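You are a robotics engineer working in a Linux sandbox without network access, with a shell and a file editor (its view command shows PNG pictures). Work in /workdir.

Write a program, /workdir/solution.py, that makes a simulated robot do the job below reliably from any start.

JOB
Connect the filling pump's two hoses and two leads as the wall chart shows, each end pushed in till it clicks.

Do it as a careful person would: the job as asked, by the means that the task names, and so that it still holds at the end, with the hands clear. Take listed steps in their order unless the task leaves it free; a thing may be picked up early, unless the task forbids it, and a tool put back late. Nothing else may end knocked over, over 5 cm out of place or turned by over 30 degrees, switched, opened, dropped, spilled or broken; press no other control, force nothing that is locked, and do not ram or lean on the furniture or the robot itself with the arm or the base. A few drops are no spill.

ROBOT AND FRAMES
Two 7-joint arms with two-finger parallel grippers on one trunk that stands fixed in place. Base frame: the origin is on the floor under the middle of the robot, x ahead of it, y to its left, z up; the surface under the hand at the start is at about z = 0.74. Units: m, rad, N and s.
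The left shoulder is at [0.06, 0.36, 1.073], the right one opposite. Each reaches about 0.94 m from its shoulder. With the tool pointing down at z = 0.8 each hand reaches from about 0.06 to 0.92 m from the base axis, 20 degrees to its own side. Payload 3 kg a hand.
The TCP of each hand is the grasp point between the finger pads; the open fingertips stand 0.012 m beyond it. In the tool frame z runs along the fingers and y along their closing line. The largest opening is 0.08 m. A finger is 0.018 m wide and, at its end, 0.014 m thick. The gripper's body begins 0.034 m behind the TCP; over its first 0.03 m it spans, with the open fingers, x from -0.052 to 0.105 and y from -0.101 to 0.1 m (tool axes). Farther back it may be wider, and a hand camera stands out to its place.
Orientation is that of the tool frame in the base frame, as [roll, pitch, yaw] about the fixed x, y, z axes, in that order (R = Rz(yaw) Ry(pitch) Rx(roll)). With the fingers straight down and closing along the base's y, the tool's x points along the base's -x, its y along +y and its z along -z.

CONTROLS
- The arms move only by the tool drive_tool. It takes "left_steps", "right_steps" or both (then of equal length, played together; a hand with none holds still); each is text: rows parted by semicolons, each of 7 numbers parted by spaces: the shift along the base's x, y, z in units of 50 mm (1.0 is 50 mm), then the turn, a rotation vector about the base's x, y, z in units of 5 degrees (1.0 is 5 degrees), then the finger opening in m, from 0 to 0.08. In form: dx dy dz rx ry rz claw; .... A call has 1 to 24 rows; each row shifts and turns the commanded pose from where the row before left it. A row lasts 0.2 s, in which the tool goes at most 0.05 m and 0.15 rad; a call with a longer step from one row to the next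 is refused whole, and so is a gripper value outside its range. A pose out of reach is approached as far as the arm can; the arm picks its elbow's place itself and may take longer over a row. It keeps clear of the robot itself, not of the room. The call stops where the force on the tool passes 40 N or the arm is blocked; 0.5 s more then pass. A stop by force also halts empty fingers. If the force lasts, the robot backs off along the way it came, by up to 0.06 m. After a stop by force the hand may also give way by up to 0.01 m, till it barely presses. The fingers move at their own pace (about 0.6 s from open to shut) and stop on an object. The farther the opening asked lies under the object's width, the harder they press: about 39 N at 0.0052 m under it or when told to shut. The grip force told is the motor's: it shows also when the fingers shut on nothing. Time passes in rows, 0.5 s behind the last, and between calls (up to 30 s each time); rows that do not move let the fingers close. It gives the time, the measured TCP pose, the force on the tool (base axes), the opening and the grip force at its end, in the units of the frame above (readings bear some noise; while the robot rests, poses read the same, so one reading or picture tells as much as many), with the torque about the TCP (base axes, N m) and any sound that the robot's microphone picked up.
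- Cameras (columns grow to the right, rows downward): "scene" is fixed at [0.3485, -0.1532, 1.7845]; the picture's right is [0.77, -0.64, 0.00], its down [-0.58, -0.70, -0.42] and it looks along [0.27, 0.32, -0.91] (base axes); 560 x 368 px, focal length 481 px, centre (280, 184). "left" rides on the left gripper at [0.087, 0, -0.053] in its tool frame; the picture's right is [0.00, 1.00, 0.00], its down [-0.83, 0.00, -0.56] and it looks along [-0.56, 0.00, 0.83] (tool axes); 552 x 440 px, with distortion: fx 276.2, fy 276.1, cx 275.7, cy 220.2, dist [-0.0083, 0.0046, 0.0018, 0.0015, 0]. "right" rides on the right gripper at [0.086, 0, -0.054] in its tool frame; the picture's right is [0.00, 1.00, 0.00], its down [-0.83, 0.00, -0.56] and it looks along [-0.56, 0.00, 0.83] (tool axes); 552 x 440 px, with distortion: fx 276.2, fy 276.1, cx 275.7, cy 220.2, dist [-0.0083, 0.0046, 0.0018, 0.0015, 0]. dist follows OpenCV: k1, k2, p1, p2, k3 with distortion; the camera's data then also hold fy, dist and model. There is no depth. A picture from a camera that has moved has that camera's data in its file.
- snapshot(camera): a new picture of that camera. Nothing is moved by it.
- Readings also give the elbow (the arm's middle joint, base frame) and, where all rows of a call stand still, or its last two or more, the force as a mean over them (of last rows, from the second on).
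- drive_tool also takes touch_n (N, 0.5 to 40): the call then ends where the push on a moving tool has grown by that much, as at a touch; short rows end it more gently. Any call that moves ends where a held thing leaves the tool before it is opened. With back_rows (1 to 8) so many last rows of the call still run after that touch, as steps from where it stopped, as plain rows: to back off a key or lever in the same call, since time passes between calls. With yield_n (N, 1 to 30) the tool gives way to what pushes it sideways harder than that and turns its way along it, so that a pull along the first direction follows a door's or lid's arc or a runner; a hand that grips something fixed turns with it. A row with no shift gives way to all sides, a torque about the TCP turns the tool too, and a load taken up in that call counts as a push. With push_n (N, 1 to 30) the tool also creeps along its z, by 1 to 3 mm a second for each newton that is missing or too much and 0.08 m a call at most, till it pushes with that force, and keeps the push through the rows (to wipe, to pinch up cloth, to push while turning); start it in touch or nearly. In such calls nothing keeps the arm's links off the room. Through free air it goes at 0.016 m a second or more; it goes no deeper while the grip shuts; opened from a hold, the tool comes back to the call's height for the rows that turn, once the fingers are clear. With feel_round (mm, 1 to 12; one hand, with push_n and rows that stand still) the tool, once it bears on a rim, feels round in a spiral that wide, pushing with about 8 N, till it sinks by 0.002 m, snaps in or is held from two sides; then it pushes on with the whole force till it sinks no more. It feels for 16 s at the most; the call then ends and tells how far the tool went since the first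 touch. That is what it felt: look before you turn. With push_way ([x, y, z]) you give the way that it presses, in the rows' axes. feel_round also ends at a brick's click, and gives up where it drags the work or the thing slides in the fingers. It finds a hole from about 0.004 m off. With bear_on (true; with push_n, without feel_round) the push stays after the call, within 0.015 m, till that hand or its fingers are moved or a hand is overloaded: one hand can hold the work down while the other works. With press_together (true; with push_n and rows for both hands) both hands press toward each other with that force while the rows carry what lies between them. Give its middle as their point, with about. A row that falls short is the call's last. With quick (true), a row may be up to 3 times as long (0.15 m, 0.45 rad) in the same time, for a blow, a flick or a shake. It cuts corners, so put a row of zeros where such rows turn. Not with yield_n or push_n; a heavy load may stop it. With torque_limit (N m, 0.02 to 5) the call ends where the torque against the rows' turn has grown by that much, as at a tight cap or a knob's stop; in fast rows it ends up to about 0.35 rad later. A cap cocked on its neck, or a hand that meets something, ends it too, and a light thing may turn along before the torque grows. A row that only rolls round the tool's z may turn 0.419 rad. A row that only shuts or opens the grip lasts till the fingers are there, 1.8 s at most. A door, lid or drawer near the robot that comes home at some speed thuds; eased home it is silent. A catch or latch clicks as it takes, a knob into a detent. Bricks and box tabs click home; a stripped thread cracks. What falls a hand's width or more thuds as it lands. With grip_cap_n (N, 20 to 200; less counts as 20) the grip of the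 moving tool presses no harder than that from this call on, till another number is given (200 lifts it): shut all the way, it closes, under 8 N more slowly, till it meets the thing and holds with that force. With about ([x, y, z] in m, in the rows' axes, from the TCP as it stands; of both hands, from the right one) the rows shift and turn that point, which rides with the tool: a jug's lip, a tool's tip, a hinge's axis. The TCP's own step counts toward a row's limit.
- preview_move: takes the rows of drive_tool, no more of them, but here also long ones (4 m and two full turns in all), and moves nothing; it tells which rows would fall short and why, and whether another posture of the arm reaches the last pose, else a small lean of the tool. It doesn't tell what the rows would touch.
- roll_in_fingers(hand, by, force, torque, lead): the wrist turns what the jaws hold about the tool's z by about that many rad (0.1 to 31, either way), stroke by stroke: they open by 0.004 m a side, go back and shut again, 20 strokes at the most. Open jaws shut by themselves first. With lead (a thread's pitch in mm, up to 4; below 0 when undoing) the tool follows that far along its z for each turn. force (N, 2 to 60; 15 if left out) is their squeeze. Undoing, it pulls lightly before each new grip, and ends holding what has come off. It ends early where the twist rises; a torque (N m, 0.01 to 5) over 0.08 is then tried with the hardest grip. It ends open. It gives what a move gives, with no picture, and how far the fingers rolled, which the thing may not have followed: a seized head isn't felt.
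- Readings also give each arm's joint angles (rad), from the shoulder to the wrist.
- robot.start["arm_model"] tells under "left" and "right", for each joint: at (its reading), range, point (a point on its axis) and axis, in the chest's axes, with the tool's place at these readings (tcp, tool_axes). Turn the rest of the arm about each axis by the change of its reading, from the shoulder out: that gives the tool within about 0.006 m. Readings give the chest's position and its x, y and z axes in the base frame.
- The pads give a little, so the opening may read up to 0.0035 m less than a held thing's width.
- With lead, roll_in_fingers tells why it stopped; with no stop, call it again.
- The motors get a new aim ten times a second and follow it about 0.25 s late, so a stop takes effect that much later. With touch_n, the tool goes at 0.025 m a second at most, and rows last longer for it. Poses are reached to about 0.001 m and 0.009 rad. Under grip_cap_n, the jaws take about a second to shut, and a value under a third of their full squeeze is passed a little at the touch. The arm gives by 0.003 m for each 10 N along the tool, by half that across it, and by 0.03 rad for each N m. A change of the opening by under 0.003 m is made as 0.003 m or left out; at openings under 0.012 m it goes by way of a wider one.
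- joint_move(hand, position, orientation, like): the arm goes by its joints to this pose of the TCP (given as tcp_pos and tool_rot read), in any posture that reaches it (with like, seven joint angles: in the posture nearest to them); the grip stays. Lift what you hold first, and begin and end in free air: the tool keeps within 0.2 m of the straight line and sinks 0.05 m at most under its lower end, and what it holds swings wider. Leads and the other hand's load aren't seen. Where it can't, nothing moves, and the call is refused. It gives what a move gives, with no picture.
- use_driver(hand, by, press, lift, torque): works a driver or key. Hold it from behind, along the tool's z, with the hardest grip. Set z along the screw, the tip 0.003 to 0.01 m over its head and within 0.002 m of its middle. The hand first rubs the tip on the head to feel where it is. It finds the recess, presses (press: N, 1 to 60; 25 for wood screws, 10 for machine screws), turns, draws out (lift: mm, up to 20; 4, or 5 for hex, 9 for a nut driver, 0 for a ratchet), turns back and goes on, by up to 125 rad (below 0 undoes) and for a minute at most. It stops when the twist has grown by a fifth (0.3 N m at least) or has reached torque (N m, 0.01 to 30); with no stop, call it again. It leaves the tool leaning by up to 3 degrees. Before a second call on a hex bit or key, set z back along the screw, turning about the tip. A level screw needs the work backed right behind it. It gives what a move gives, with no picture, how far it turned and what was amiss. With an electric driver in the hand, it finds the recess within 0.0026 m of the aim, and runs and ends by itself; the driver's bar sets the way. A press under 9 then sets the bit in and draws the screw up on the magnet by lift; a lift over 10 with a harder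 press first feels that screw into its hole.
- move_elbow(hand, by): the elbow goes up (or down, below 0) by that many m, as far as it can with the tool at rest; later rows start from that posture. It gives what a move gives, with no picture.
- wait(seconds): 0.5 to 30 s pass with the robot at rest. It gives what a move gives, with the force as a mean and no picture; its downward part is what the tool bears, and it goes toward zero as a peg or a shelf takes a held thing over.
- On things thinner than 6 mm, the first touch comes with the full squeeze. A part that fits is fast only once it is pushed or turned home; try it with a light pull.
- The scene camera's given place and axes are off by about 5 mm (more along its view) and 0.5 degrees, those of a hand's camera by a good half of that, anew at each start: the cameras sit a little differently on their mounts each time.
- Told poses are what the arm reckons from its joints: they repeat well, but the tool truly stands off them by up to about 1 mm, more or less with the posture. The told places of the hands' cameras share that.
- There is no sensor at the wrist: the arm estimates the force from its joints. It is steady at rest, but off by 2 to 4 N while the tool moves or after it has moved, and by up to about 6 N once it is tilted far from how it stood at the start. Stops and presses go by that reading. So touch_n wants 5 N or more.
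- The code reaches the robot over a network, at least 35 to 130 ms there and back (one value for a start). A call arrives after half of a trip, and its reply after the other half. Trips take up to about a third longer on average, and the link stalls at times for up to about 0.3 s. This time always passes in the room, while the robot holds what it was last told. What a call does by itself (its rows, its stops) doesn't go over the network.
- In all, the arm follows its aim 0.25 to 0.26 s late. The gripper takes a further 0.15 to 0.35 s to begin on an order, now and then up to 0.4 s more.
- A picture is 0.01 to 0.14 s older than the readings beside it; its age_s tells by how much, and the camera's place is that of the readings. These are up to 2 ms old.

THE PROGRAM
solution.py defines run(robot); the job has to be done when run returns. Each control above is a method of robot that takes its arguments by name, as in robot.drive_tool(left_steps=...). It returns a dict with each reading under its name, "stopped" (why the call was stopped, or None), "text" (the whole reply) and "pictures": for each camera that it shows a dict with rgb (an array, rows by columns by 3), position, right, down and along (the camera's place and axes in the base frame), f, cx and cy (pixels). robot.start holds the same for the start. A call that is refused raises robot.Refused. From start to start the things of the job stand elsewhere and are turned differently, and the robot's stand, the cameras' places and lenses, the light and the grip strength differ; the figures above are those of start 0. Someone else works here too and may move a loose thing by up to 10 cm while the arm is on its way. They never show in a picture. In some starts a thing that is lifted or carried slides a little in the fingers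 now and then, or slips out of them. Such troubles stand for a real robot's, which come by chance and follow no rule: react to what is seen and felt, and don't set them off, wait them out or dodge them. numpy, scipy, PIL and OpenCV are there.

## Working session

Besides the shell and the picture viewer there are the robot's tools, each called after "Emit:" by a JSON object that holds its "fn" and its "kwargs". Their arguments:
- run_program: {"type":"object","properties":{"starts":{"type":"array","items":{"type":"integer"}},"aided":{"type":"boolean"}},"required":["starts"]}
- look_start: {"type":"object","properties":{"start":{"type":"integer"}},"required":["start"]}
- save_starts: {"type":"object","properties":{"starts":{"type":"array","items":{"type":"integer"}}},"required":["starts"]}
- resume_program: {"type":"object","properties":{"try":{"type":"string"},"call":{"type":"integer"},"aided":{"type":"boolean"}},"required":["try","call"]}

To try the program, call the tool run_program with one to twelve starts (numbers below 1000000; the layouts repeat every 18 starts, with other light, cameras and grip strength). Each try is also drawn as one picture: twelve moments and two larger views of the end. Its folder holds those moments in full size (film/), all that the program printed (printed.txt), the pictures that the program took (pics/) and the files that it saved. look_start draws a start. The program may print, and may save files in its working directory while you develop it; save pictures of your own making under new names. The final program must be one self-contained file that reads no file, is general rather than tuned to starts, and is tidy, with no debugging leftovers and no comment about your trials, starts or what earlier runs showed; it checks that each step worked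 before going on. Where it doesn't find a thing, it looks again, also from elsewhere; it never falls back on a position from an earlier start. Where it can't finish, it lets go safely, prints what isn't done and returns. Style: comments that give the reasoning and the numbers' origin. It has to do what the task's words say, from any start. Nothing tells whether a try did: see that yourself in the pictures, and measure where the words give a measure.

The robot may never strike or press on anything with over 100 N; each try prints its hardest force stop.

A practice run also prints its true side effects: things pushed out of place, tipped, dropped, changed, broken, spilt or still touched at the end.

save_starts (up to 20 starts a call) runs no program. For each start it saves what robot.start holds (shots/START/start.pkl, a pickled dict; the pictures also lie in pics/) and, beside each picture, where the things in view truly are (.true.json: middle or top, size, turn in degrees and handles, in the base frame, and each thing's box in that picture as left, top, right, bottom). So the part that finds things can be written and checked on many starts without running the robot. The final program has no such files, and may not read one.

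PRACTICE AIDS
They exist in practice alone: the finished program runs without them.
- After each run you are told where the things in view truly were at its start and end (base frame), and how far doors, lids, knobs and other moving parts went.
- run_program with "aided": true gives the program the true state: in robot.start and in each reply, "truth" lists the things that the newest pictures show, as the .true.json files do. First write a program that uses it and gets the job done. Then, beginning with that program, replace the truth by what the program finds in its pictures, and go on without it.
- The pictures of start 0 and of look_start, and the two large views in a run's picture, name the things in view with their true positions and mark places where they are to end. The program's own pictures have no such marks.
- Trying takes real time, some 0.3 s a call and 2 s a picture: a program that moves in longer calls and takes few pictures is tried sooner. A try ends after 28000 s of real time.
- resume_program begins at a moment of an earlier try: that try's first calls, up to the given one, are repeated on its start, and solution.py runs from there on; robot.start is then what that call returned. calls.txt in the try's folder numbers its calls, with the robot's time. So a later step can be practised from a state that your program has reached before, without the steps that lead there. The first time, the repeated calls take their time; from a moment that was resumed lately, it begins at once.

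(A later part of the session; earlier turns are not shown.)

View /workdir/v/a.png

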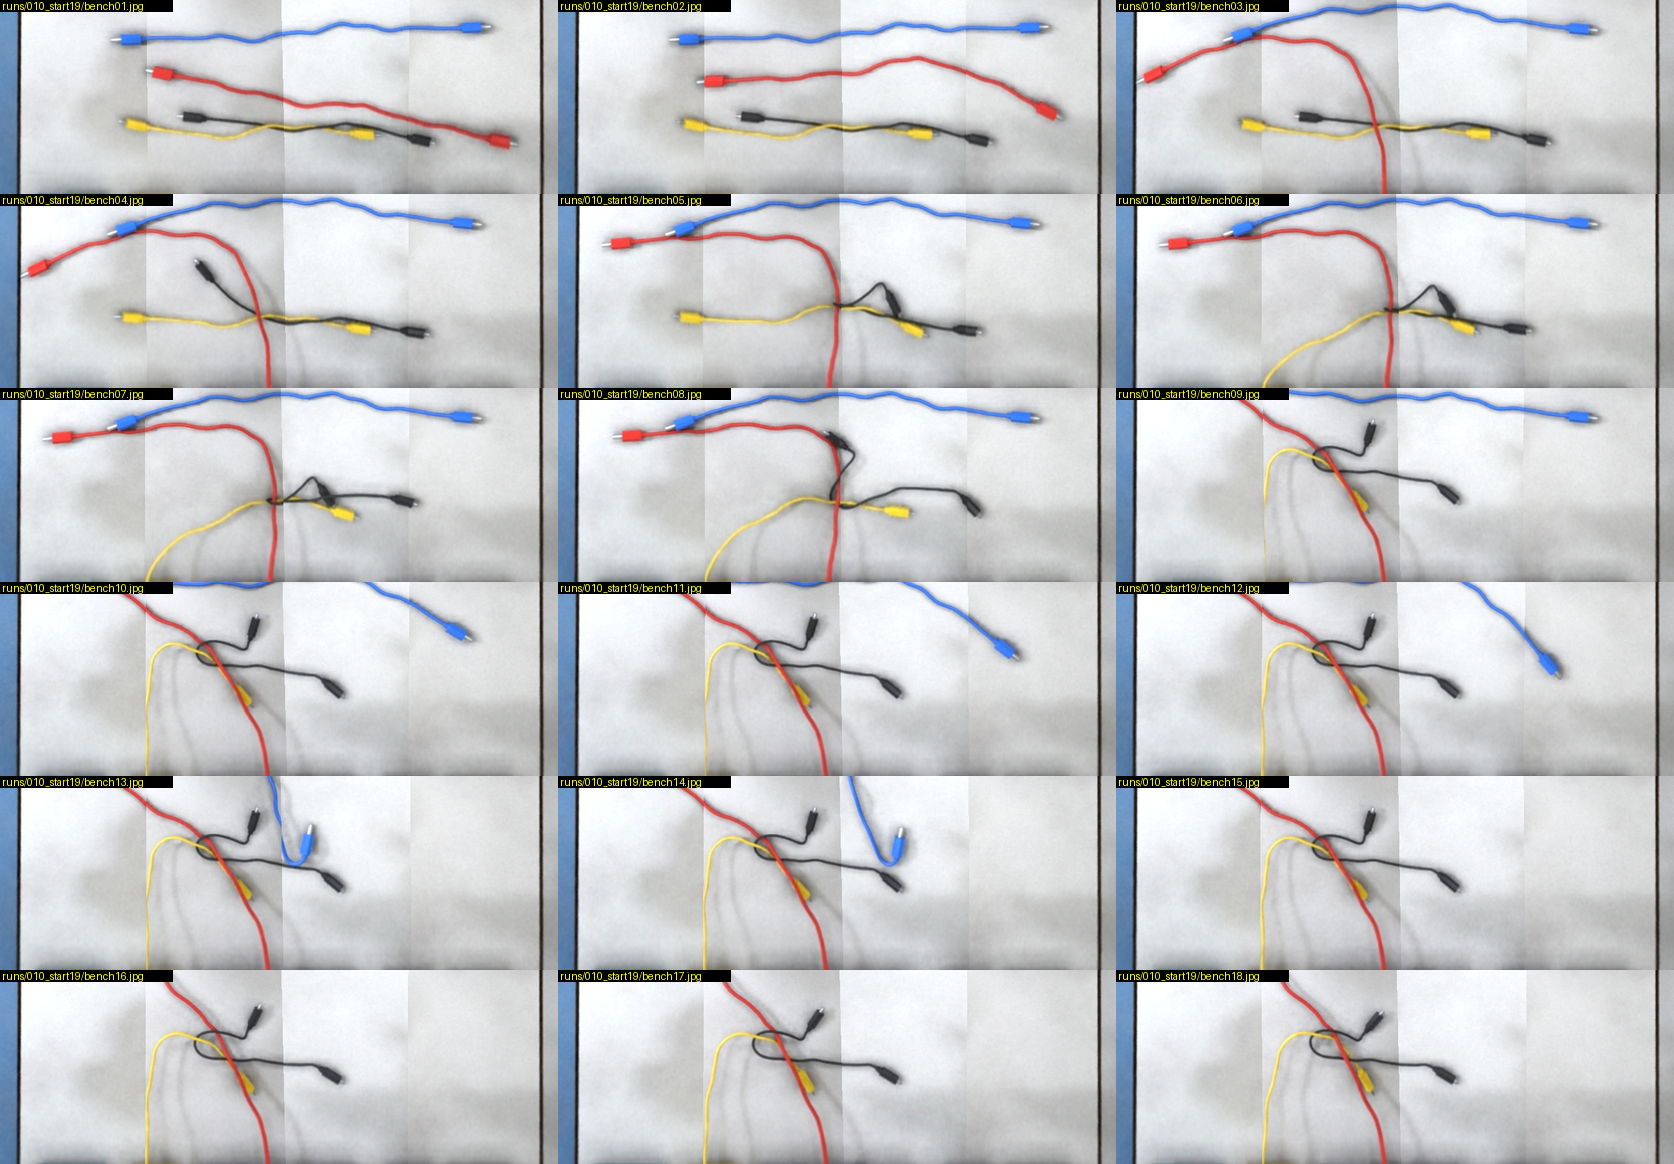

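```bash
cd /workdir; ls; wc -l sol.py tail.py rec.py; sed -n 1,420p sol.py
```

```text
__pycache__
cam.py
dev.py
kin.py
mk.sh
mont.py
parts
pics
rec.py
runs
shots
sol.py
solution.py
start0
t1.py
t2.py
t3.py
t4.py
t5.py
t6.py
t7.py
t8.py
tail.py
tr.py
v
 1039 sol.py
   61 tail.py
   42 rec.py
 1142 total
"""Connect the filling pump's two hoses and two leads as the wall chart shows.

The devices slide at 4 to 7 N while a plug needs 15 to 20 N, so each device is first slid square
against the rail behind it. Then, end by end, the bench is surveyed with the hand cameras, a plug
is taken from behind, sighted on its socket and pushed in till it clicks. A plug that lies too near
the devices, or on another cord, is first moved to a free spot. Last, devices that stood far from
the rail are drawn forward again by their plugs, which also proves those plugs fast.

Units: m, rad, N; all places are in the base frame, with the devices' faces looking along -x.
"""
from dataclasses import dataclass, field
from itertools import product

import cv2
import numpy as np
from scipy import ndimage
from scipy.optimize import least_squares
from scipy.spatial.transform import Rotation

X, Y, Z = np.eye(3)
CIRCLE = np.array([[0, np.cos(a), np.sin(a)] for a in np.arange(12) * np.pi / 6])      # round the x axis

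# ---------------------------------------------------------------- the things of the job

BENCH_Z = 0.740
BENCH_DEPTH = 0.32              # from its front edge to the faces of devices that stand at the rail
BENCH_HALF_WIDTH = 0.41
SOCKET_Z = BENCH_Z + 0.050      # all eight sockets are at this height
PORT_PITCH = 0.058              # between the pump's sockets
BODY = 0.030                    # length of every plug's eight-sided body


@dataclass(eq=False)
class Device:
    name: str
    face_colour: str
    tall: bool                  # the pump and the can reach above the palm's edge, the others don't
    ports: tuple                # from the robot's left to its right
    sockets: list = field(default_factory=list)
    stood_at: float = None      # x of its face before the robot slid it

    @property
    def middle(self):
        return np.mean([socket.place for socket in self.sockets], 0)


@dataclass(eq=False)
class Socket:
    name: str
    device: Device
    place: np.ndarray = None
    cord: "Cord" = None
    taken: bool = False
    misses: int = 0


@dataclass(eq=False)
class Cord:
    name: str
    colour: str
    ends: tuple                 # the sockets that it joins, the left one first
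    radius: float               # of the plug's body, across its flats
    pin: float
    length: float               # between the two bodies
    level: float                # its colour's strength in `likeness`, as measured on a plug
    sockets: list = field(default_factory=list)

    @property
    def open_sockets(self):
        return [socket for socket in self.sockets if not socket.taken]


def wall_chart():
    """The devices from left to right, and the cords with the sockets that the chart gives them."""
    devices = [Device("can", "grey", True, ("OUTLET",)),
               Device("12 V unit", "black", False, ("DC",)),
               Device("pump", "grey", True, ("POWER", "IN", "OUT", "SWITCH")),
               Device("start box", "yellow", False, ("SIGNAL",)),
               Device("nozzle", "teal", False, ("INLET",))]
    cords = [Cord("blue hose", "blue", ("can OUTLET", "pump IN"), 0.0079, 0.016, 0.52, 1.0),
             Cord("red hose", "red", ("pump OUT", "nozzle INLET"), 0.0079, 0.016, 0.52, 0.9),
             Cord("black lead", "black", ("12 V unit DC", "pump POWER"), 0.0060, 0.010, 0.34, 0.92),
             Cord("yellow lead", "yellow", ("pump SWITCH", "start box SIGNAL"), 0.0060, 0.014, 0.34, 0.8)]
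    for device in devices:
        device.sockets = [Socket(f"{device.name} {port}", device) for port in device.ports]
    by_name = {socket.name: socket for device in devices for socket in device.sockets}
    for cord in cords:
        cord.sockets = [by_name[name] for name in cord.ends]
        for socket in cord.sockets:
            socket.cord = cord
    return devices, cords


class GiveUp(Exception):
    """The job can't be taken further."""


# ---------------------------------------------------------------- geometry of the hand

# A plug is held with the fingers leaning 30 degrees toward its pin. Leaning less, the box on the
# gripper's front would meet the device before the plug is home; leaning more, the camera, which
# trails over the cord, would meet the bench before the fingertips do.
TILT = np.radians(30)
GRIP_BACK = 0.027               # of the TCP behind the body's front; that box reaches 0.0225 ahead

# The parts of a hand as boxes (lowest corner, highest corner) in the tool frame.
HAND_PARTS = np.array([[[-0.009, -0.050, -0.034], [0.009, 0.050, 0.000]],      # fingers
                       [[-0.018, -0.101, -0.105], [0.018, 0.101, -0.034]],     # palm
                       [[-0.052, -0.017, -0.078], [-0.018, 0.017, -0.045]],    # box on its front
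                       [[0.018, -0.013, -0.080], [0.106, 0.013, -0.049]],      # camera
                       [[-0.050, -0.050, -0.210], [0.050, 0.050, -0.105]]])    # wrist
HAND_CORNERS = np.array([corner for part in HAND_PARTS for corner in product(*part.T)])


def heading(yaw):
    return np.stack([np.cos(yaw), np.sin(yaw), np.zeros_like(yaw)], -1)


def wrap(angle):
    return (angle + np.pi) % (2 * np.pi) - np.pi


def attitude(yaw, tilt):
    """The tool's axes with the fingers leaning by `tilt` toward `yaw` and the camera behind them."""
    return Rotation.from_euler("ZY", [yaw, -tilt]).as_matrix() @ np.diag([-1.0, 1.0, -1.0])


def turn_between(first, second):
    return Rotation.from_matrix(second @ first.T).as_rotvec()


def tip_depth(tilt):
    """How far the lowest edge of a fingertip (0.012 beyond the TCP, 0.018 wide) is below the TCP."""
    return 0.012 * np.cos(tilt) + 0.009 * np.sin(tilt)


def distance_to_hand(points, position, rotation):
    local = ((points - position) @ rotation)[:, None]
    outside = np.maximum(np.maximum(HAND_PARTS[:, 0] - local, local - HAND_PARTS[:, 1]), 0)
    return np.linalg.norm(outside, axis=-1).min(initial=np.inf)


class Arm:
    """One arm's joint model. It foretells whether a run of poses keeps clear of the joints' ends."""

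    def __init__(self, start, name):
        model = start["arm_model"][name]
        chest, axes = np.array(start["chest position"]), np.array(start["chest axes"])
        self.rest = np.array(model["at"])
        self.low, self.high = np.array(model["range"]).T
        self.points = chest + np.array(model["point"]) @ axes
        self.axes = np.array(model["axis"]) @ axes
        self.axes /= np.linalg.norm(self.axes, axis=1, keepdims=True)
        self.tcp = chest + np.array(model["tcp"]) @ axes
        self.tool = (np.array(model["tool_axes"]) @ axes).T

    def forward(self, joints):
        """The TCP's position and rotation, and the Jacobian."""
        turns = Rotation.from_rotvec(self.axes * (joints - self.rest)[:, None]).as_matrix()
        rotation, shift, points, axes = np.eye(3), np.zeros(3), [], []
        for point, axis, turn in zip(self.points, self.axes, turns):
            points.append(rotation @ point + shift)
            axes.append(rotation @ axis)
            rotation = rotation @ turn
            shift = points[-1] - rotation @ point
        position = rotation @ self.tcp + shift
        jacobian = np.hstack([np.cross(axes, position - np.array(points)), axes]).T
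        return position, rotation @ self.tool, jacobian

    def solve(self, pose, joints, keep_elbow=False, rounds=15):
        """Joints for the pose by least joint motion, which is how the arm itself follows rows."""
        for _ in range(rounds):
            position, rotation, jacobian = self.forward(joints)
            error = np.append(pose[0] - position, turn_between(rotation, pose[1]))
            if np.linalg.norm(error) < 5e-4:
                return joints
            if keep_elbow:
                jacobian[:, 2] = 0
            step = jacobian.T @ np.linalg.solve(jacobian @ jacobian.T + 1e-4 * np.eye(6), error)
            joints = np.clip(joints + step * min(1, 0.3 / np.abs(step).max()), self.low, self.high)
        return None

    def room(self, joints, poses):
        """The least angle left to any joint's end on straight ways through the poses; -1 if out of reach."""
        least = np.minimum(joints - self.low, self.high - joints).min()
        here = self.forward(joints)[:2]
        for there in poses:
            shift, turn = there[0] - here[0], turn_between(here[1], there[1])
            count = int(max(np.linalg.norm(shift) / 0.04, np.linalg.norm(turn) / 0.12)) + 1
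            for part in np.arange(1, count + 1) / count:
                pose = here[0] + part * shift, Rotation.from_rotvec(part * turn).as_matrix() @ here[1]
                moved = self.solve(pose, joints)
                if moved is None or np.abs(moved - joints).max() > 0.6:
                    return -1
                joints = moved
                least = min(least, (joints - self.low).min(), (self.high - joints).min())
            here = there
        return least

    def posture(self, poses):
        """(room, joints) of the posture at the first pose from which the others are best reached."""
        best = -1, None
        for elbow in (0, -0.3, 0.3, -0.6, 0.6, -0.9, 0.9, -1.1, 1.1, -1.3):
            joints = self.solve(poses[0], np.array([0.3 - 0.7 * elbow, 0.3, elbow, 2.1, 0, 0.9, 0]), True, 40)
            if joints is not None:
                best = max(best, (self.room(joints, poses[1:]), joints), key=lambda choice: choice[0])
            if best[0] > 0.25:
                break
        return best


# ---------------------------------------------------------------- moving

class Hand:
    """One hand: its latest readings, its moves and its camera."""

    def __init__(self, robot, name):
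        self.robot, self.name = robot, name
        self.side = 1 if name == "left" else -1
        self.arm = Arm(robot.start, name)
        self.opening = 0.08
        self.lens_offset = np.zeros(3)
        self.read(robot.start)

    def read(self, reply):
        self.position = np.array(reply[self.name + "_tcp_pos"])
        self.rotation = Rotation.from_euler("xyz", reply[self.name + "_tool_rot"]).as_matrix()
        self.joints = np.array(reply[self.name + "_joint angles"])
        self.gap = reply[self.name + "_finger_gap"]
        self.stopped = bool(reply.get("stopped"))

    def shift(self, shift, turn=np.zeros(3), step=0.045, **options):
        """Go straight by `shift`, `step` a row. Returns whether a click was heard."""
        return drive({self: (shift, turn)}, step, **options)

    def move(self, position, rotation=None, **options):
        turn = np.zeros(3) if rotation is None else turn_between(self.rotation, rotation)
        return self.shift(position - self.position, turn, **options)

    def is_at(self, position, tolerance=0.005):
        return np.linalg.norm(self.position - position) < tolerance

    def settle(self, position, rotation):
        """Poses are reached to about 1 mm; a second and third go takes most of that away."""
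        for _ in range(3):
            self.move(position, rotation, step=0.01)
            if np.abs(self.position - position)[1:].max() < 0.0004:
                break

    def jump(self, pose, joints):
        """Go by the joints to a pose in free air, to arrive in the given posture."""
        self.read(self.robot.joint_move(hand=self.name, position=pose[0].tolist(), like=joints.tolist(),
                                        orientation=Rotation.from_matrix(pose[1]).as_euler("xyz").tolist()))

    def enter(self, poses):
        """Go to the first pose, high over the bench, in a posture that suits the others."""
        room = self.arm.room(self.joints, poses)
        if room < 0.2:
            better, joints = self.arm.posture(poses)
            if better > room:
                return self.jump(poses[0], joints)
        self.move(*poses[0])

    def set_fingers(self, opening):
        self.opening = opening
        self.shift(np.zeros(3), rest=3)

    def look(self):
        return View(self.robot.snapshot(camera=self.name)["pictures"][self.name], self.lens_offset)


def drive(ways, step=0.045, rest=0, **options):
    """Take each hand straight by its (shift, turn), all together. Returns whether a click was heard."""
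    count = int(max(max(np.linalg.norm(shift) / step, np.linalg.norm(turn) / 0.13) for shift, turn in ways.values())) + 1
    shares = [1 / count] * count + [0] * rest
    clicked = False
    for first in range(0, len(shares), 24):
        rows = {}
        for hand, (shift, turn) in ways.items():
            way = np.append(shift / 0.05, np.degrees(turn) / 5)
            rows[hand.name + "_steps"] = ";".join(" ".join(f"{value:.5f}" for value in (*way * share, hand.opening))
                                                  for share in shares[first:first + 24])
        reply = hand.robot.drive_tool(**rows, **options)
        clicked |= any(line.startswith("heard") and ("snap" in line or "click" in line)
                       for line in reply["text"].splitlines())
        for hand in ways:
            hand.read(reply)
        if reply["stopped"]:
            break
    return clicked


# ---------------------------------------------------------------- seeing

class View:
    """A hand camera's picture, with the camera's place corrected by `offset` (in its own axes)."""

    def __init__(self, picture, offset):
        self.rgb = picture["rgb"].astype(np.float32)
        self.axes = np.array([picture["right"], picture["down"], picture["along"]], float)
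        self.origin = np.array(picture["position"], float) + offset @ self.axes
        self.focal = np.array([picture["f"], picture.get("fy", picture["f"])])
        self.centre = np.array([picture["cx"], picture["cy"]])
        self.dist = np.array(picture.get("dist", np.zeros(5)), float)
        # In the logarithm, a contrast is the same in bright and in dim light.
        self.log_grey = np.log(cv2.GaussianBlur(self.rgb.mean(2), (0, 0), 0.7) + 4)

    def project(self, points):
        """Pixel (column, row) of each point; points behind the camera fall outside the picture."""
        local = (np.asarray(points) - self.origin) @ self.axes.T
        x, y = np.moveaxis(local[..., :2] / np.maximum(local[..., 2:], 1e-3), -1, 0).clip(-2, 2)
        k1, k2, p1, p2, k3 = self.dist
        r = x * x + y * y
        s = 1 + r * (k1 + r * (k2 + r * k3))
        bent = [x * s + 2 * p1 * x * y + p2 * (r + 2 * x * x), y * s + p1 * (r + 2 * y * y) + 2 * p2 * x * y]
        return np.stack(bent, -1) * self.focal + self.centre

    def sample(self, image, points):
        """The image's values at a two-dimensional array of points in the room."""
        uv = self.project(points).astype(np.float32)
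        return cv2.remap(image, uv[..., 0], uv[..., 1], cv2.INTER_LINEAR, borderMode=cv2.BORDER_REPLICATE)

    def pixel_size(self, point):
        return (point - self.origin) @ self.axes[2] / self.focal[0]

    def shows(self, points):
        """Whether the points are in the part of the picture that the hand's own fingers leave free."""
        u, v = np.moveaxis(self.project(points), -1, 0)
        return (u > 3) & (u < self.rgb.shape[1] - 4) & (v > 3) & (v < PAD_ROW - 16)


def lattice(xs, ys, zs):
    """A two-dimensional array of points; one of the three coordinates is a single number."""
    return np.squeeze(np.stack(np.meshgrid(xs, ys, zs, indexing="ij"), -1))


# A camera that sits exactly as told shows the outer tip corners of the wide-open pads in this row
# and this far apart (px), at this depth (m).
PAD_ROW, PAD_SPAN, PAD_DEPTH = 301.5, 281.0, 0.098


def pad_corner(grey, outward):
    """Pixel of the outer corner at the tip of one black finger pad."""
    steps = np.arange(5.0, 23.0)
    # Points on the tip edge and on the slanting outer edge, each with the way out of the pad.
    edges = [(np.outer(steps, [-outward, 0]), np.array([0, -1.0])),
             (np.outer(steps + 5, [0.53 * outward, 1]), np.array([outward, 0.0]))]

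    def brightness(corner, edge, out):
        uv = corner[..., None, :] + edge[0] + np.asarray(out)[..., None, None] * edge[1]
        return ndimage.map_coordinates(grey, [uv[..., 1], uv[..., 0]], order=1).mean(-1)

    span = np.arange(-24.0, 25.0)
    corners = np.stack(np.meshgrid(grey.shape[1] / 2 + outward * PAD_SPAN / 2 + span, PAD_ROW + span), -1)
    rise = np.prod([np.log(brightness(corners, e, 2) / brightness(corners, e, -2)).clip(0) for e in edges], 0)
    corner = corners[np.unravel_index(rise.argmax(), rise.shape)]
    across = np.arange(-4, 4.1, 0.25)
    for edge in edges * 2:
        profile = brightness(corner, edge, across)
        half = (profile[:4].mean() + profile[-4:].mean()) / 2
        corner = corner + edge[1] * np.interp(half, np.maximum.accumulate(profile), across)
    return corner


def lens_offset(views):
    """How far a camera sits off its told place (some 3 mm), from where it sees its own finger pads."""
    # In the lightest of several pictures only the pads stay dark, whatever lay behind them.
    grey = np.max([cv2.GaussianBlur(v.rgb.mean(2), (0, 0), 0.6) / np.median(v.rgb) for v in views], 0) + 0.02
    one, other = pad_corner(grey, -1), pad_corner(grey, 1)
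    view = views[0]
    seen = np.append(((one + other) / 2 - view.centre) / view.focal, 1) * PAD_SPAN / (other[0] - one[0])
    told = np.array([0, (PAD_ROW - view.centre[1]) / view.focal[1], 1])
    return PAD_DEPTH * (told - seen)


# A circle on a socket's nut: outside the widest hole (9 mm), inside the nut's flats (16 mm).
NUT_RING = 0.0062 * CIRCLE


def hole_score(view, points):
    """How much darker each point is than nearly all of the nut that would ring a socket there."""
    ring = np.sort([view.sample(view.log_grey, points + r) for r in NUT_RING], 0)
    return ring[1] - view.sample(view.log_grey, points)


def face_colour(views, place):
    view = min(views, key=lambda v: abs(v.origin[1] - place[1]))
    beside = place + lattice(0, [-0.023, -0.019, -0.015, 0.015, 0.019, 0.023], [-0.004, 0, 0.004])
    bench = np.median(view.rgb[:100], (0, 1))
    r, g, b = np.median(view.sample(view.rgb, beside), (0, 1)) / bench
    if b < 0.55 * g:
        return "yellow"
    if r < 0.6 * g:
        return "teal"
    return "black" if g < 0.45 else "grey"


def find_holes(views):
    """(place, face colour) of all that looks like a socket, the likeliest first.

    Letters and screws can pass for one in a single picture, but they are at other heights, so
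    pictures taken from different places don't agree on where they cut the sockets' plane."""
    xs, ys = np.arange(0.52, 0.92, 0.0015), np.arange(-0.45, 0.75, 0.0015)
    grid = lattice(xs, ys, SOCKET_Z)
    total, seen = np.zeros((2,) + grid.shape[:2])
    for view in views:
        near = np.abs(ys - view.origin[1]) < 0.2
        score = hole_score(view, grid[:, near])
        score = 0.3 * score + 0.7 * ndimage.maximum_filter(score, (5, 3))     # views may disagree by 2 mm
        shown = view.shows(grid[:, near])
        total[:, near] += shown * score.clip(0, 0.8)
        seen[:, near] += shown
    score = ndimage.gaussian_filter(total / np.maximum(seen, 2), 0.8)
    peaks = np.argwhere((score == ndimage.maximum_filter(score, 15)) & (score > 0.25))
    return [(grid[i, j], face_colour(views, grid[i, j])) for i, j in sorted(peaks, key=lambda p: -score[tuple(p)])]


def sight_hole(view, expected):
    """The middle of the hole within 6 mm of `expected`, from close by; None if there is none."""
    span = np.arange(-0.012, 0.012, 0.00025)
```

```bash
cd /workdir; sed -n 420,760p sol.py
```

```text
    span = np.arange(-0.012, 0.012, 0.00025)
    grid = expected + lattice(0, span, span)
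    off = np.linalg.norm(grid - expected, axis=-1)
    score = np.where(off < 0.006, ndimage.gaussian_filter(hole_score(view, grid), 3), 0)
    if score.max() < 0.3:
        return None
    middle = grid[np.unravel_index(score.argmax(), score.shape)]
    grey = np.exp(view.sample(view.log_grey, grid))
    for _ in range(3):
        off = np.linalg.norm(grid - middle, axis=-1)
        dark, light = np.median(grey[off < 0.001]), np.percentile(grey[(off > 0.0055) & (off < 0.007)], 25)
        weight = np.clip((light - grey) / (light - dark) * 2.5 - 1, 0, 1) * (off < 0.0058)
        middle = np.tensordot(weight, grid, 2) / weight.sum()
    return middle


def likeness(rgb, cord, light):
    """0 to 1: how like the cord white-balanced pixels are, with 0.5 at its edge.

    `light` is the bench's brightness at the spot, so that shadows count for nothing."""
    r, g, b = np.moveaxis(rgb, -1, 0)
    excess = {"red": r - np.maximum(g, b), "blue": b - r, "yellow": np.minimum(r, g) - b,
              "black": light - rgb.max(-1)}[cord.colour]
    return np.clip((excess / light / cord.level - 0.25) / 0.4, 0, 1).astype(np.float32)


@dataclass(eq=False)
class Plug:
    cord: Cord
    centre: np.ndarray          # of its body
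    yaw: float                  # the way its pin points
    pitch: float = 0.0          # pin up
    fit: float = 1.0            # the share of its outline that the worst picture bears out

    @property
    def lift(self):
        return self.centre[2] - BENCH_Z - self.cord.radius

    def outside(self, view, pixels):
        """How far (m) the pixels lie outside the outline of the body and the strain relief behind it."""
        axes = Rotation.from_euler("ZY", [self.yaw, -self.pitch]).as_matrix()
        body = 1.04 * self.cord.radius      # midway between the flats and the corners
        distances = []
        for part in (((BODY / 2, body), (-BODY / 2, body)), ((-BODY / 2, 0.0047), (-BODY / 2 - 0.011, 0.003))):
            rims = np.vstack([along * X + radius * CIRCLE for along, radius in part])
            hull = view.project(self.centre + rims @ axes.T)
            hull = hull[cv2.convexHull(hull.astype(np.float32), returnPoints=False)[:, 0]]
            normals = (np.roll(hull, -1, 0) - hull)[:, ::-1] * [1, -1]
            normals /= np.linalg.norm(normals, axis=1, keepdims=True)
            distances.append((pixels @ normals.T - (hull * normals).sum(1)).max(1))
        return np.min(distances, 0) * view.pixel_size(self.centre)

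    def evidence(self, view, cords):
        """The pixels round the plug, how like its colour they are, and how far they can be trusted."""
        span = np.arange(-0.032, 0.032, 0.0008)
        points = self.centre + lattice(span, span, 0) @ view.axes
        pixels = view.project(points).reshape(-1, 2)
        ground = self.centre + lattice(*[np.arange(-0.035, 0.036, 0.005)] * 2, -self.cord.radius)
        bench = np.percentile(view.sample(view.rgb, ground), 60, (0, 1))
        near = (self.outside(view, pixels) < 0.006) & view.shows(points).ravel()
        rgb = view.sample(view.rgb, points).reshape(-1, 3)[near] / bench
        # Where another cord shows, it may lie over the plug. Black can't be told from shade so simply.
        hidden = np.max([likeness(rgb, cord, 1) for cord in cords if cord is not self.cord and cord.colour != "black"], 0)
        return pixels[near], likeness(rgb, self.cord, 1), 1 - hidden

    def refined(self, views, cords, flat=True):
        """The pose whose outline best matches the cord's colour in the views.

        Only close views from different heights tell whether it lies `flat` on the bench."""
        seen = [(view, *self.evidence(view, cords)) for view in views
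                if view.shows(self.centre + lattice([-0.015, 0.015], [-0.015, 0.015], 0)).all()]
        if not seen:
            return Plug(self.cord, self.centre, self.yaw, fit=0)

        def posed(values):
            # In mm: shift in x and y, swing of the ends, and how far the front and the rear are lifted.
            x, y, swing, front, rear = np.pad(values, (0, 5 - len(values))) / 1000
            centre = np.array([self.centre[0] + x, self.centre[1] + y, BENCH_Z + self.cord.radius + (front + rear) / 2])
            return Plug(self.cord, centre, self.yaw + 2 * swing / BODY, np.arctan((front - rear) / BODY))

        def outlines(values):
            plug = posed(values)
            for view, pixels, like, trust in seen:
                blur = max(0.0016, 2 * view.pixel_size(self.centre))
                yield np.clip(0.5 - plug.outside(view, pixels) / blur, 0, 1), like, trust

        def misfit(values):
            return np.concatenate([(outline - like) * trust for outline, like, trust in outlines(values)] + [0.7 * values[3:]])

        values = least_squares(misfit, np.zeros(3), xtol=0.01, ftol=1e-3, max_nfev=25).x
        if not flat:
            values = least_squares(misfit, np.append(values, [0, 0]), xtol=0.01, ftol=1e-3, max_nfev=25).x
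        plug = posed(values)
        plug.fit = min(np.minimum(outline, like) @ trust / (np.maximum(outline, like) @ trust + 1e-6)
                       for outline, like, trust in outlines(values))
        return plug


class Bench:
    """The cords as seen from above, each colour on its own map."""
    CELL = 0.001

    def __init__(self, views, cords, face_x, middle_y):
        self.views, self.face_x, self.middle_y = views, face_x, middle_y
        xs = np.arange(face_x - BENCH_DEPTH + 0.004, face_x - 0.002, self.CELL)
        ys = middle_y + np.arange(-BENCH_HALF_WIDTH - 0.04, BENCH_HALF_WIDTH + 0.04, self.CELL)
        self.corner = np.array([xs[0], ys[0]])
        grid = lattice(xs, ys, BENCH_Z + 0.005)
        nearest = np.full(grid.shape[:2], np.inf)
        self.rgb = np.ones(grid.shape, np.float32)
        for view in views:
            shown = view.shows(grid)
            flat = view.sample(cv2.GaussianBlur(view.rgb, (0, 0), 0.6), grid)
            distance = np.where(shown, np.linalg.norm(grid - view.origin, axis=-1), np.inf)
            better = distance < nearest
            self.rgb[better] = flat[better] / np.median(flat[shown][::7], 0)
            nearest = np.minimum(nearest, distance)
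        # A closing wider than any plug leaves the bare bench with its shadows.
        light = cv2.morphologyEx(cv2.blur(self.rgb.min(2), (3, 3)), cv2.MORPH_CLOSE, np.ones((31, 31), np.uint8))
        light = np.maximum(cv2.blur(light, (7, 7)), 0.4)
        self.maps = {cord: likeness(self.rgb, cord, light) for cord in cords}

    def read(self, image, points):
        index = (np.asarray(points)[..., :2] - self.corner) / self.CELL
        return ndimage.map_coordinates(image, np.moveaxis(index, -1, 0), order=1)

    def others(self, cord):
        return np.max([image for other, image in self.maps.items() if other is not cord], 0)

    def find_plugs(self, cord):
        """The cord's loose plugs: bodies wider than the cord, with it behind and none of it ahead."""
        image = cv2.resize(self.maps[cord], None, fx=0.5, fy=0.5, interpolation=cv2.INTER_AREA)
        i, j = np.mgrid[-17:18, -17:18] * 2 * self.CELL
        yaws, scores = np.radians(np.arange(0, 360, 10)), []
        for yaw in yaws:
            along, aside = i * np.cos(yaw) + j * np.sin(yaw), np.abs(j * np.cos(yaw) - i * np.sin(yaw))
            beside = np.abs(along) < BODY / 2
            zones = ((1.0, beside & (aside < cord.radius) & (aside > cord.radius - 0.003)),
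                     (-0.8, beside & (aside > cord.radius + 0.003) & (aside < cord.radius + 0.008)),
                     (-0.6, (np.abs(along - BODY / 2 - 0.009) < 0.006) & (aside < 0.005)),
                     (0.3, (np.abs(along + BODY / 2 + 0.009) < 0.006) & (aside < 0.0025)))
            kernel = sum(weight * zone / zone.sum() for weight, zone in zones).astype(np.float32)
            scores.append(cv2.filter2D(image, -1, kernel, borderType=cv2.BORDER_CONSTANT))
        best, which = np.max(scores, 0), np.argmax(scores, 0)
        beyond = int(0.05 / (2 * self.CELL))        # the maps' margins show the neighbouring tables
        best[:, :beyond] = best[:, -beyond:] = 0
        plugs = []
        while len(plugs) < 2 and best.max() > 0.6:
            row, column = np.unravel_index(best.argmax(), best.shape)
            place = self.corner + (2 * np.array([row, column]) + 0.5) * self.CELL
            yaw = yaws[which[row, column]]
            plug = Plug(cord, np.append(place, BENCH_Z + cord.radius), yaw).refined(self.views, self.maps)
            if plug.fit > 0.5:
                plugs.append(plug)
            reach = np.array([np.sin(yaw), np.cos(yaw)]) * 0.022 / (2 * self.CELL)
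            ends = [tuple(np.round([column, row] + side * reach).astype(int).tolist()) for side in (-1, 1)]
            cv2.line(best, *ends, 0, 11)
        return plugs

    def trace(self, plug, step=0.008):
        """(distance from the body's middle, place, way toward the plug) along the cord behind a plug."""
        image = cv2.GaussianBlur(self.maps[plug.cord], (0, 0), 1.5)
        place, yaw, trail = plug.centre - BODY / 2 * heading(plug.yaw), plug.yaw, []
        for distance in np.arange(BODY / 2 + step, 0.25, step):
            turns = np.radians(np.arange(-40, 41, 4))
            ahead = place - heading(yaw + turns)[:, None] * np.arange(0.004, 0.021, 0.004)[:, None]
            score = self.read(image, ahead).mean(1) - 0.1 * np.abs(turns)
            if score.max() < 0.15:
                break
            yaw += turns[score.argmax()]
            place = place - step * heading(yaw)
            if self.read(image, place[None])[0] > 0.35:
                trail.append((distance, place, yaw))
        return trail

    def covered(self, image, place, yaw, along, aside):
        """The fullest spot of a map under two strips, one to each side of the line through `place`."""
        a, b = np.meshgrid(np.linspace(*along, 9), np.outer([-1, 1], np.linspace(*aside, 8)))
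        return self.read(image, place + a[..., None] * heading(yaw) + b[..., None] * heading(yaw + np.pi / 2)).max()

    def free_spot(self, cord, near, socket, behind=0.0):
        """Where to lay a plug so that the whole hand fits round it, whichever way it points."""
        clear = cv2.distanceTransform((self.others(cord) < 0.5).astype(np.uint8), cv2.DIST_L2, 3) * self.CELL
        spots = lattice(self.face_x - np.arange(0.14 + behind, BENCH_DEPTH - 0.05, 0.005),
                        self.middle_y + np.arange(-0.33, 0.33, 0.005), BENCH_Z).reshape(-1, 3)
        cost = (np.linalg.norm(spots - near, axis=1) + 0.4 * np.linalg.norm(spots - socket.place, axis=1)
                + 12 * np.maximum(0.045 - self.read(clear, spots), 0))
        for other in cord.sockets:
            if other.taken:     # the cord must still reach, with some to spare for its bends
                cost += 20 * np.maximum(np.linalg.norm(spots - other.place, axis=1) - cord.length + 0.04, 0)
        return spots[cost.argmin()]


# ---------------------------------------------------------------- the job

HIGH = 1.01                     # fingertips clear of the tallest thing, the nozzle's pipe (0.966)
CARRY = BENCH_Z + 0.075         # a carried plug clears the cords that hang from the sockets
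TURN_ROOM = 0.125               # from the faces: the palm (0.101 to each side) can swing round here


@dataclass(eq=False)
class Grip:
    place: np.ndarray           # of the TCP when the fingertips are on the bench
    yaw: float
    tilt: float
    opening: float
    behind: float = None        # along the cord from the body's middle; None: fit for plugging in

    @property
    def rotation(self):
        return attitude(self.yaw, self.tilt)


class Job:
    def __init__(self, robot):
        self.robot = robot
        self.hands = [Hand(robot, "left"), Hand(robot, "right")]
        self.devices, self.cords = wall_chart()
        self.sockets = [socket for device in self.devices for socket in device.sockets]
        self.face_x = self.middle_y = self.bench = None
        self.failed_grips = []

    def work(self):
        self.calibrate()
        self.line_up()
        for _ in range(45):
            self.survey()
            if all(socket.taken for socket in self.sockets):
                break
            self.next_step()
        self.put_back()

    # ------------------------------------------------------------ looking

    def sweep(self, x, z, tilt, left_ys, apart):
        """Pictures from both hands, which go along the bench side by side with open fingers."""
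        views = {hand: [] for hand in self.hands}
        rotation = attitude(0, tilt)
        for y in left_ys:
            ways = {}
            for hand, hand_y in zip(self.hands, (y, y - apart)):
                hand.opening = 0.08
                ways[hand] = np.array([x, hand_y, z]) - hand.position, turn_between(hand.rotation, rotation)
            drive(ways)
            for hand in self.hands:
                views[hand].append(hand.look())
        return views

    def sweep_faces(self, x=0.58, z=0.96):
        # From here the smallest hole (4 mm) is about four pixels wide, and each is in three pictures.
        return self.sweep(x, z, np.radians(25), (0.56, 0.44, 0.32, 0.20), 0.44)

    def calibrate(self):
        self.face_views = []
        for hand, views in self.sweep_faces().items():
            hand.lens_offset = lens_offset(views)
            for view in views:
                view.origin += hand.lens_offset @ view.axes
            self.face_views += views

    def find_sockets(self):
        """Update the place of every open socket; the devices are told by their faces and their order."""
        for x, z in ((0.58, 0.96), (0.62, 0.97), (0.53, 0.95)):
            views = self.face_views or sum(self.sweep_faces(x, z).values(), [])
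            self.face_views = None
            places = self.name_holes(find_holes(views))
            if places is not None:
                for socket, place in places.items():
                    socket.place = place
                return
        raise GiveUp("not every socket could be found")

    def name_holes(self, holes):
        can, unit, pump, box, nozzle = self.devices
        places = {}
        for device in (unit, box, nozzle, can, pump):
            wanted = [socket for socket in device.sockets if not socket.taken]
            found = [place for place, colour in holes if colour == device.face_colour]
            if device.face_colour == "grey":
                left, right = (places.get(d.sockets[0], d.sockets[0].place)[1] for d in (unit, box))
                low, high = (left + 0.06, left + 0.3) if device is can else (right + 0.05, left - 0.05)
                found = [place for place in found if low < place[1] < high]
            found = sorted(found[:len(wanted)], key=lambda place: -place[1])
            if len(found) < len(wanted):
                return None
            pitches = np.diff([device.sockets.index(socket) for socket in wanted]) * PORT_PITCH
            if any(abs(np.linalg.norm(a - b) - pitch) > 0.006 for a, b, pitch in zip(found, found[1:], pitches)):
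                return None
            places.update(zip(wanted, found))
        return places

    def survey(self):
        views = self.sweep(self.face_x - BENCH_DEPTH + 0.08, BENCH_Z + 0.29, np.radians(6),
                           self.middle_y + np.array([0.11, 0.31]), 0.42)
        self.bench = Bench(sum(views.values(), []), self.cords, self.face_x, self.middle_y)

    # ------------------------------------------------------------ the hands' places

    def hand_for(self, y):
        return self.hands[0] if y > 0.05 else self.hands[1]

    def above(self, place, rotation):
        """A pose in free air from which the hand can go straight down toward `place`."""
        limit = (self.face_x or place[0] + 0.05) - 0.16
        return np.array([min(place[0], limit), place[1], HIGH]), rotation

    def rise(self, hand):
        """Back up to free air, and out of any cramped posture."""
        hand.move(*self.above(hand.position, hand.rotation))
        pose = hand.position.copy(), attitude(0, 0)
        room, joints = hand.arm.posture([pose])
        hand.jump(pose, joints)

    def make_way(self, worker):
        for hand in self.hands:
            pose = np.array([0.36, 0.52 * hand.side, 1.06]), attitude(0, 0)
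            if hand is not worker and not hand.is_at(pose[0], 0.02):
                hand.move(*pose)

    # ------------------------------------------------------------ the devices

    def line_up(self):
        """Slide every device that still has an open socket square against the rail."""
        self.find_sockets()
        front = {device: device.middle[0] for device in self.devices}
        loose = [device for device in self.devices if not all(socket.taken for socket in device.sockets)
                 and (self.face_x is None or max(abs(s.place[0] - self.face_x) for s in device.sockets) > 0.004)]
        for device in loose:
            device.stood_at = front[device]
        for _ in range(15):
            if not loose:
                break
            # The palm is wider than a device, so none may be pushed far behind its neighbours.
            device = min(loose, key=front.get)
            index = self.devices.index(device)
            beside = [d for d in self.devices[max(index - 1, 0):index + 2] if d is not device and d in loose]
            limit = min([front[d] + (0.016 if d.tall else 0.032) for d in beside] + [front[device] + 0.13])
            front[device], at_rail = self.push(device, front[device], limit)
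            if at_rail:
                loose.remove(device)
        pushed = [front[device] for device in self.devices]
```

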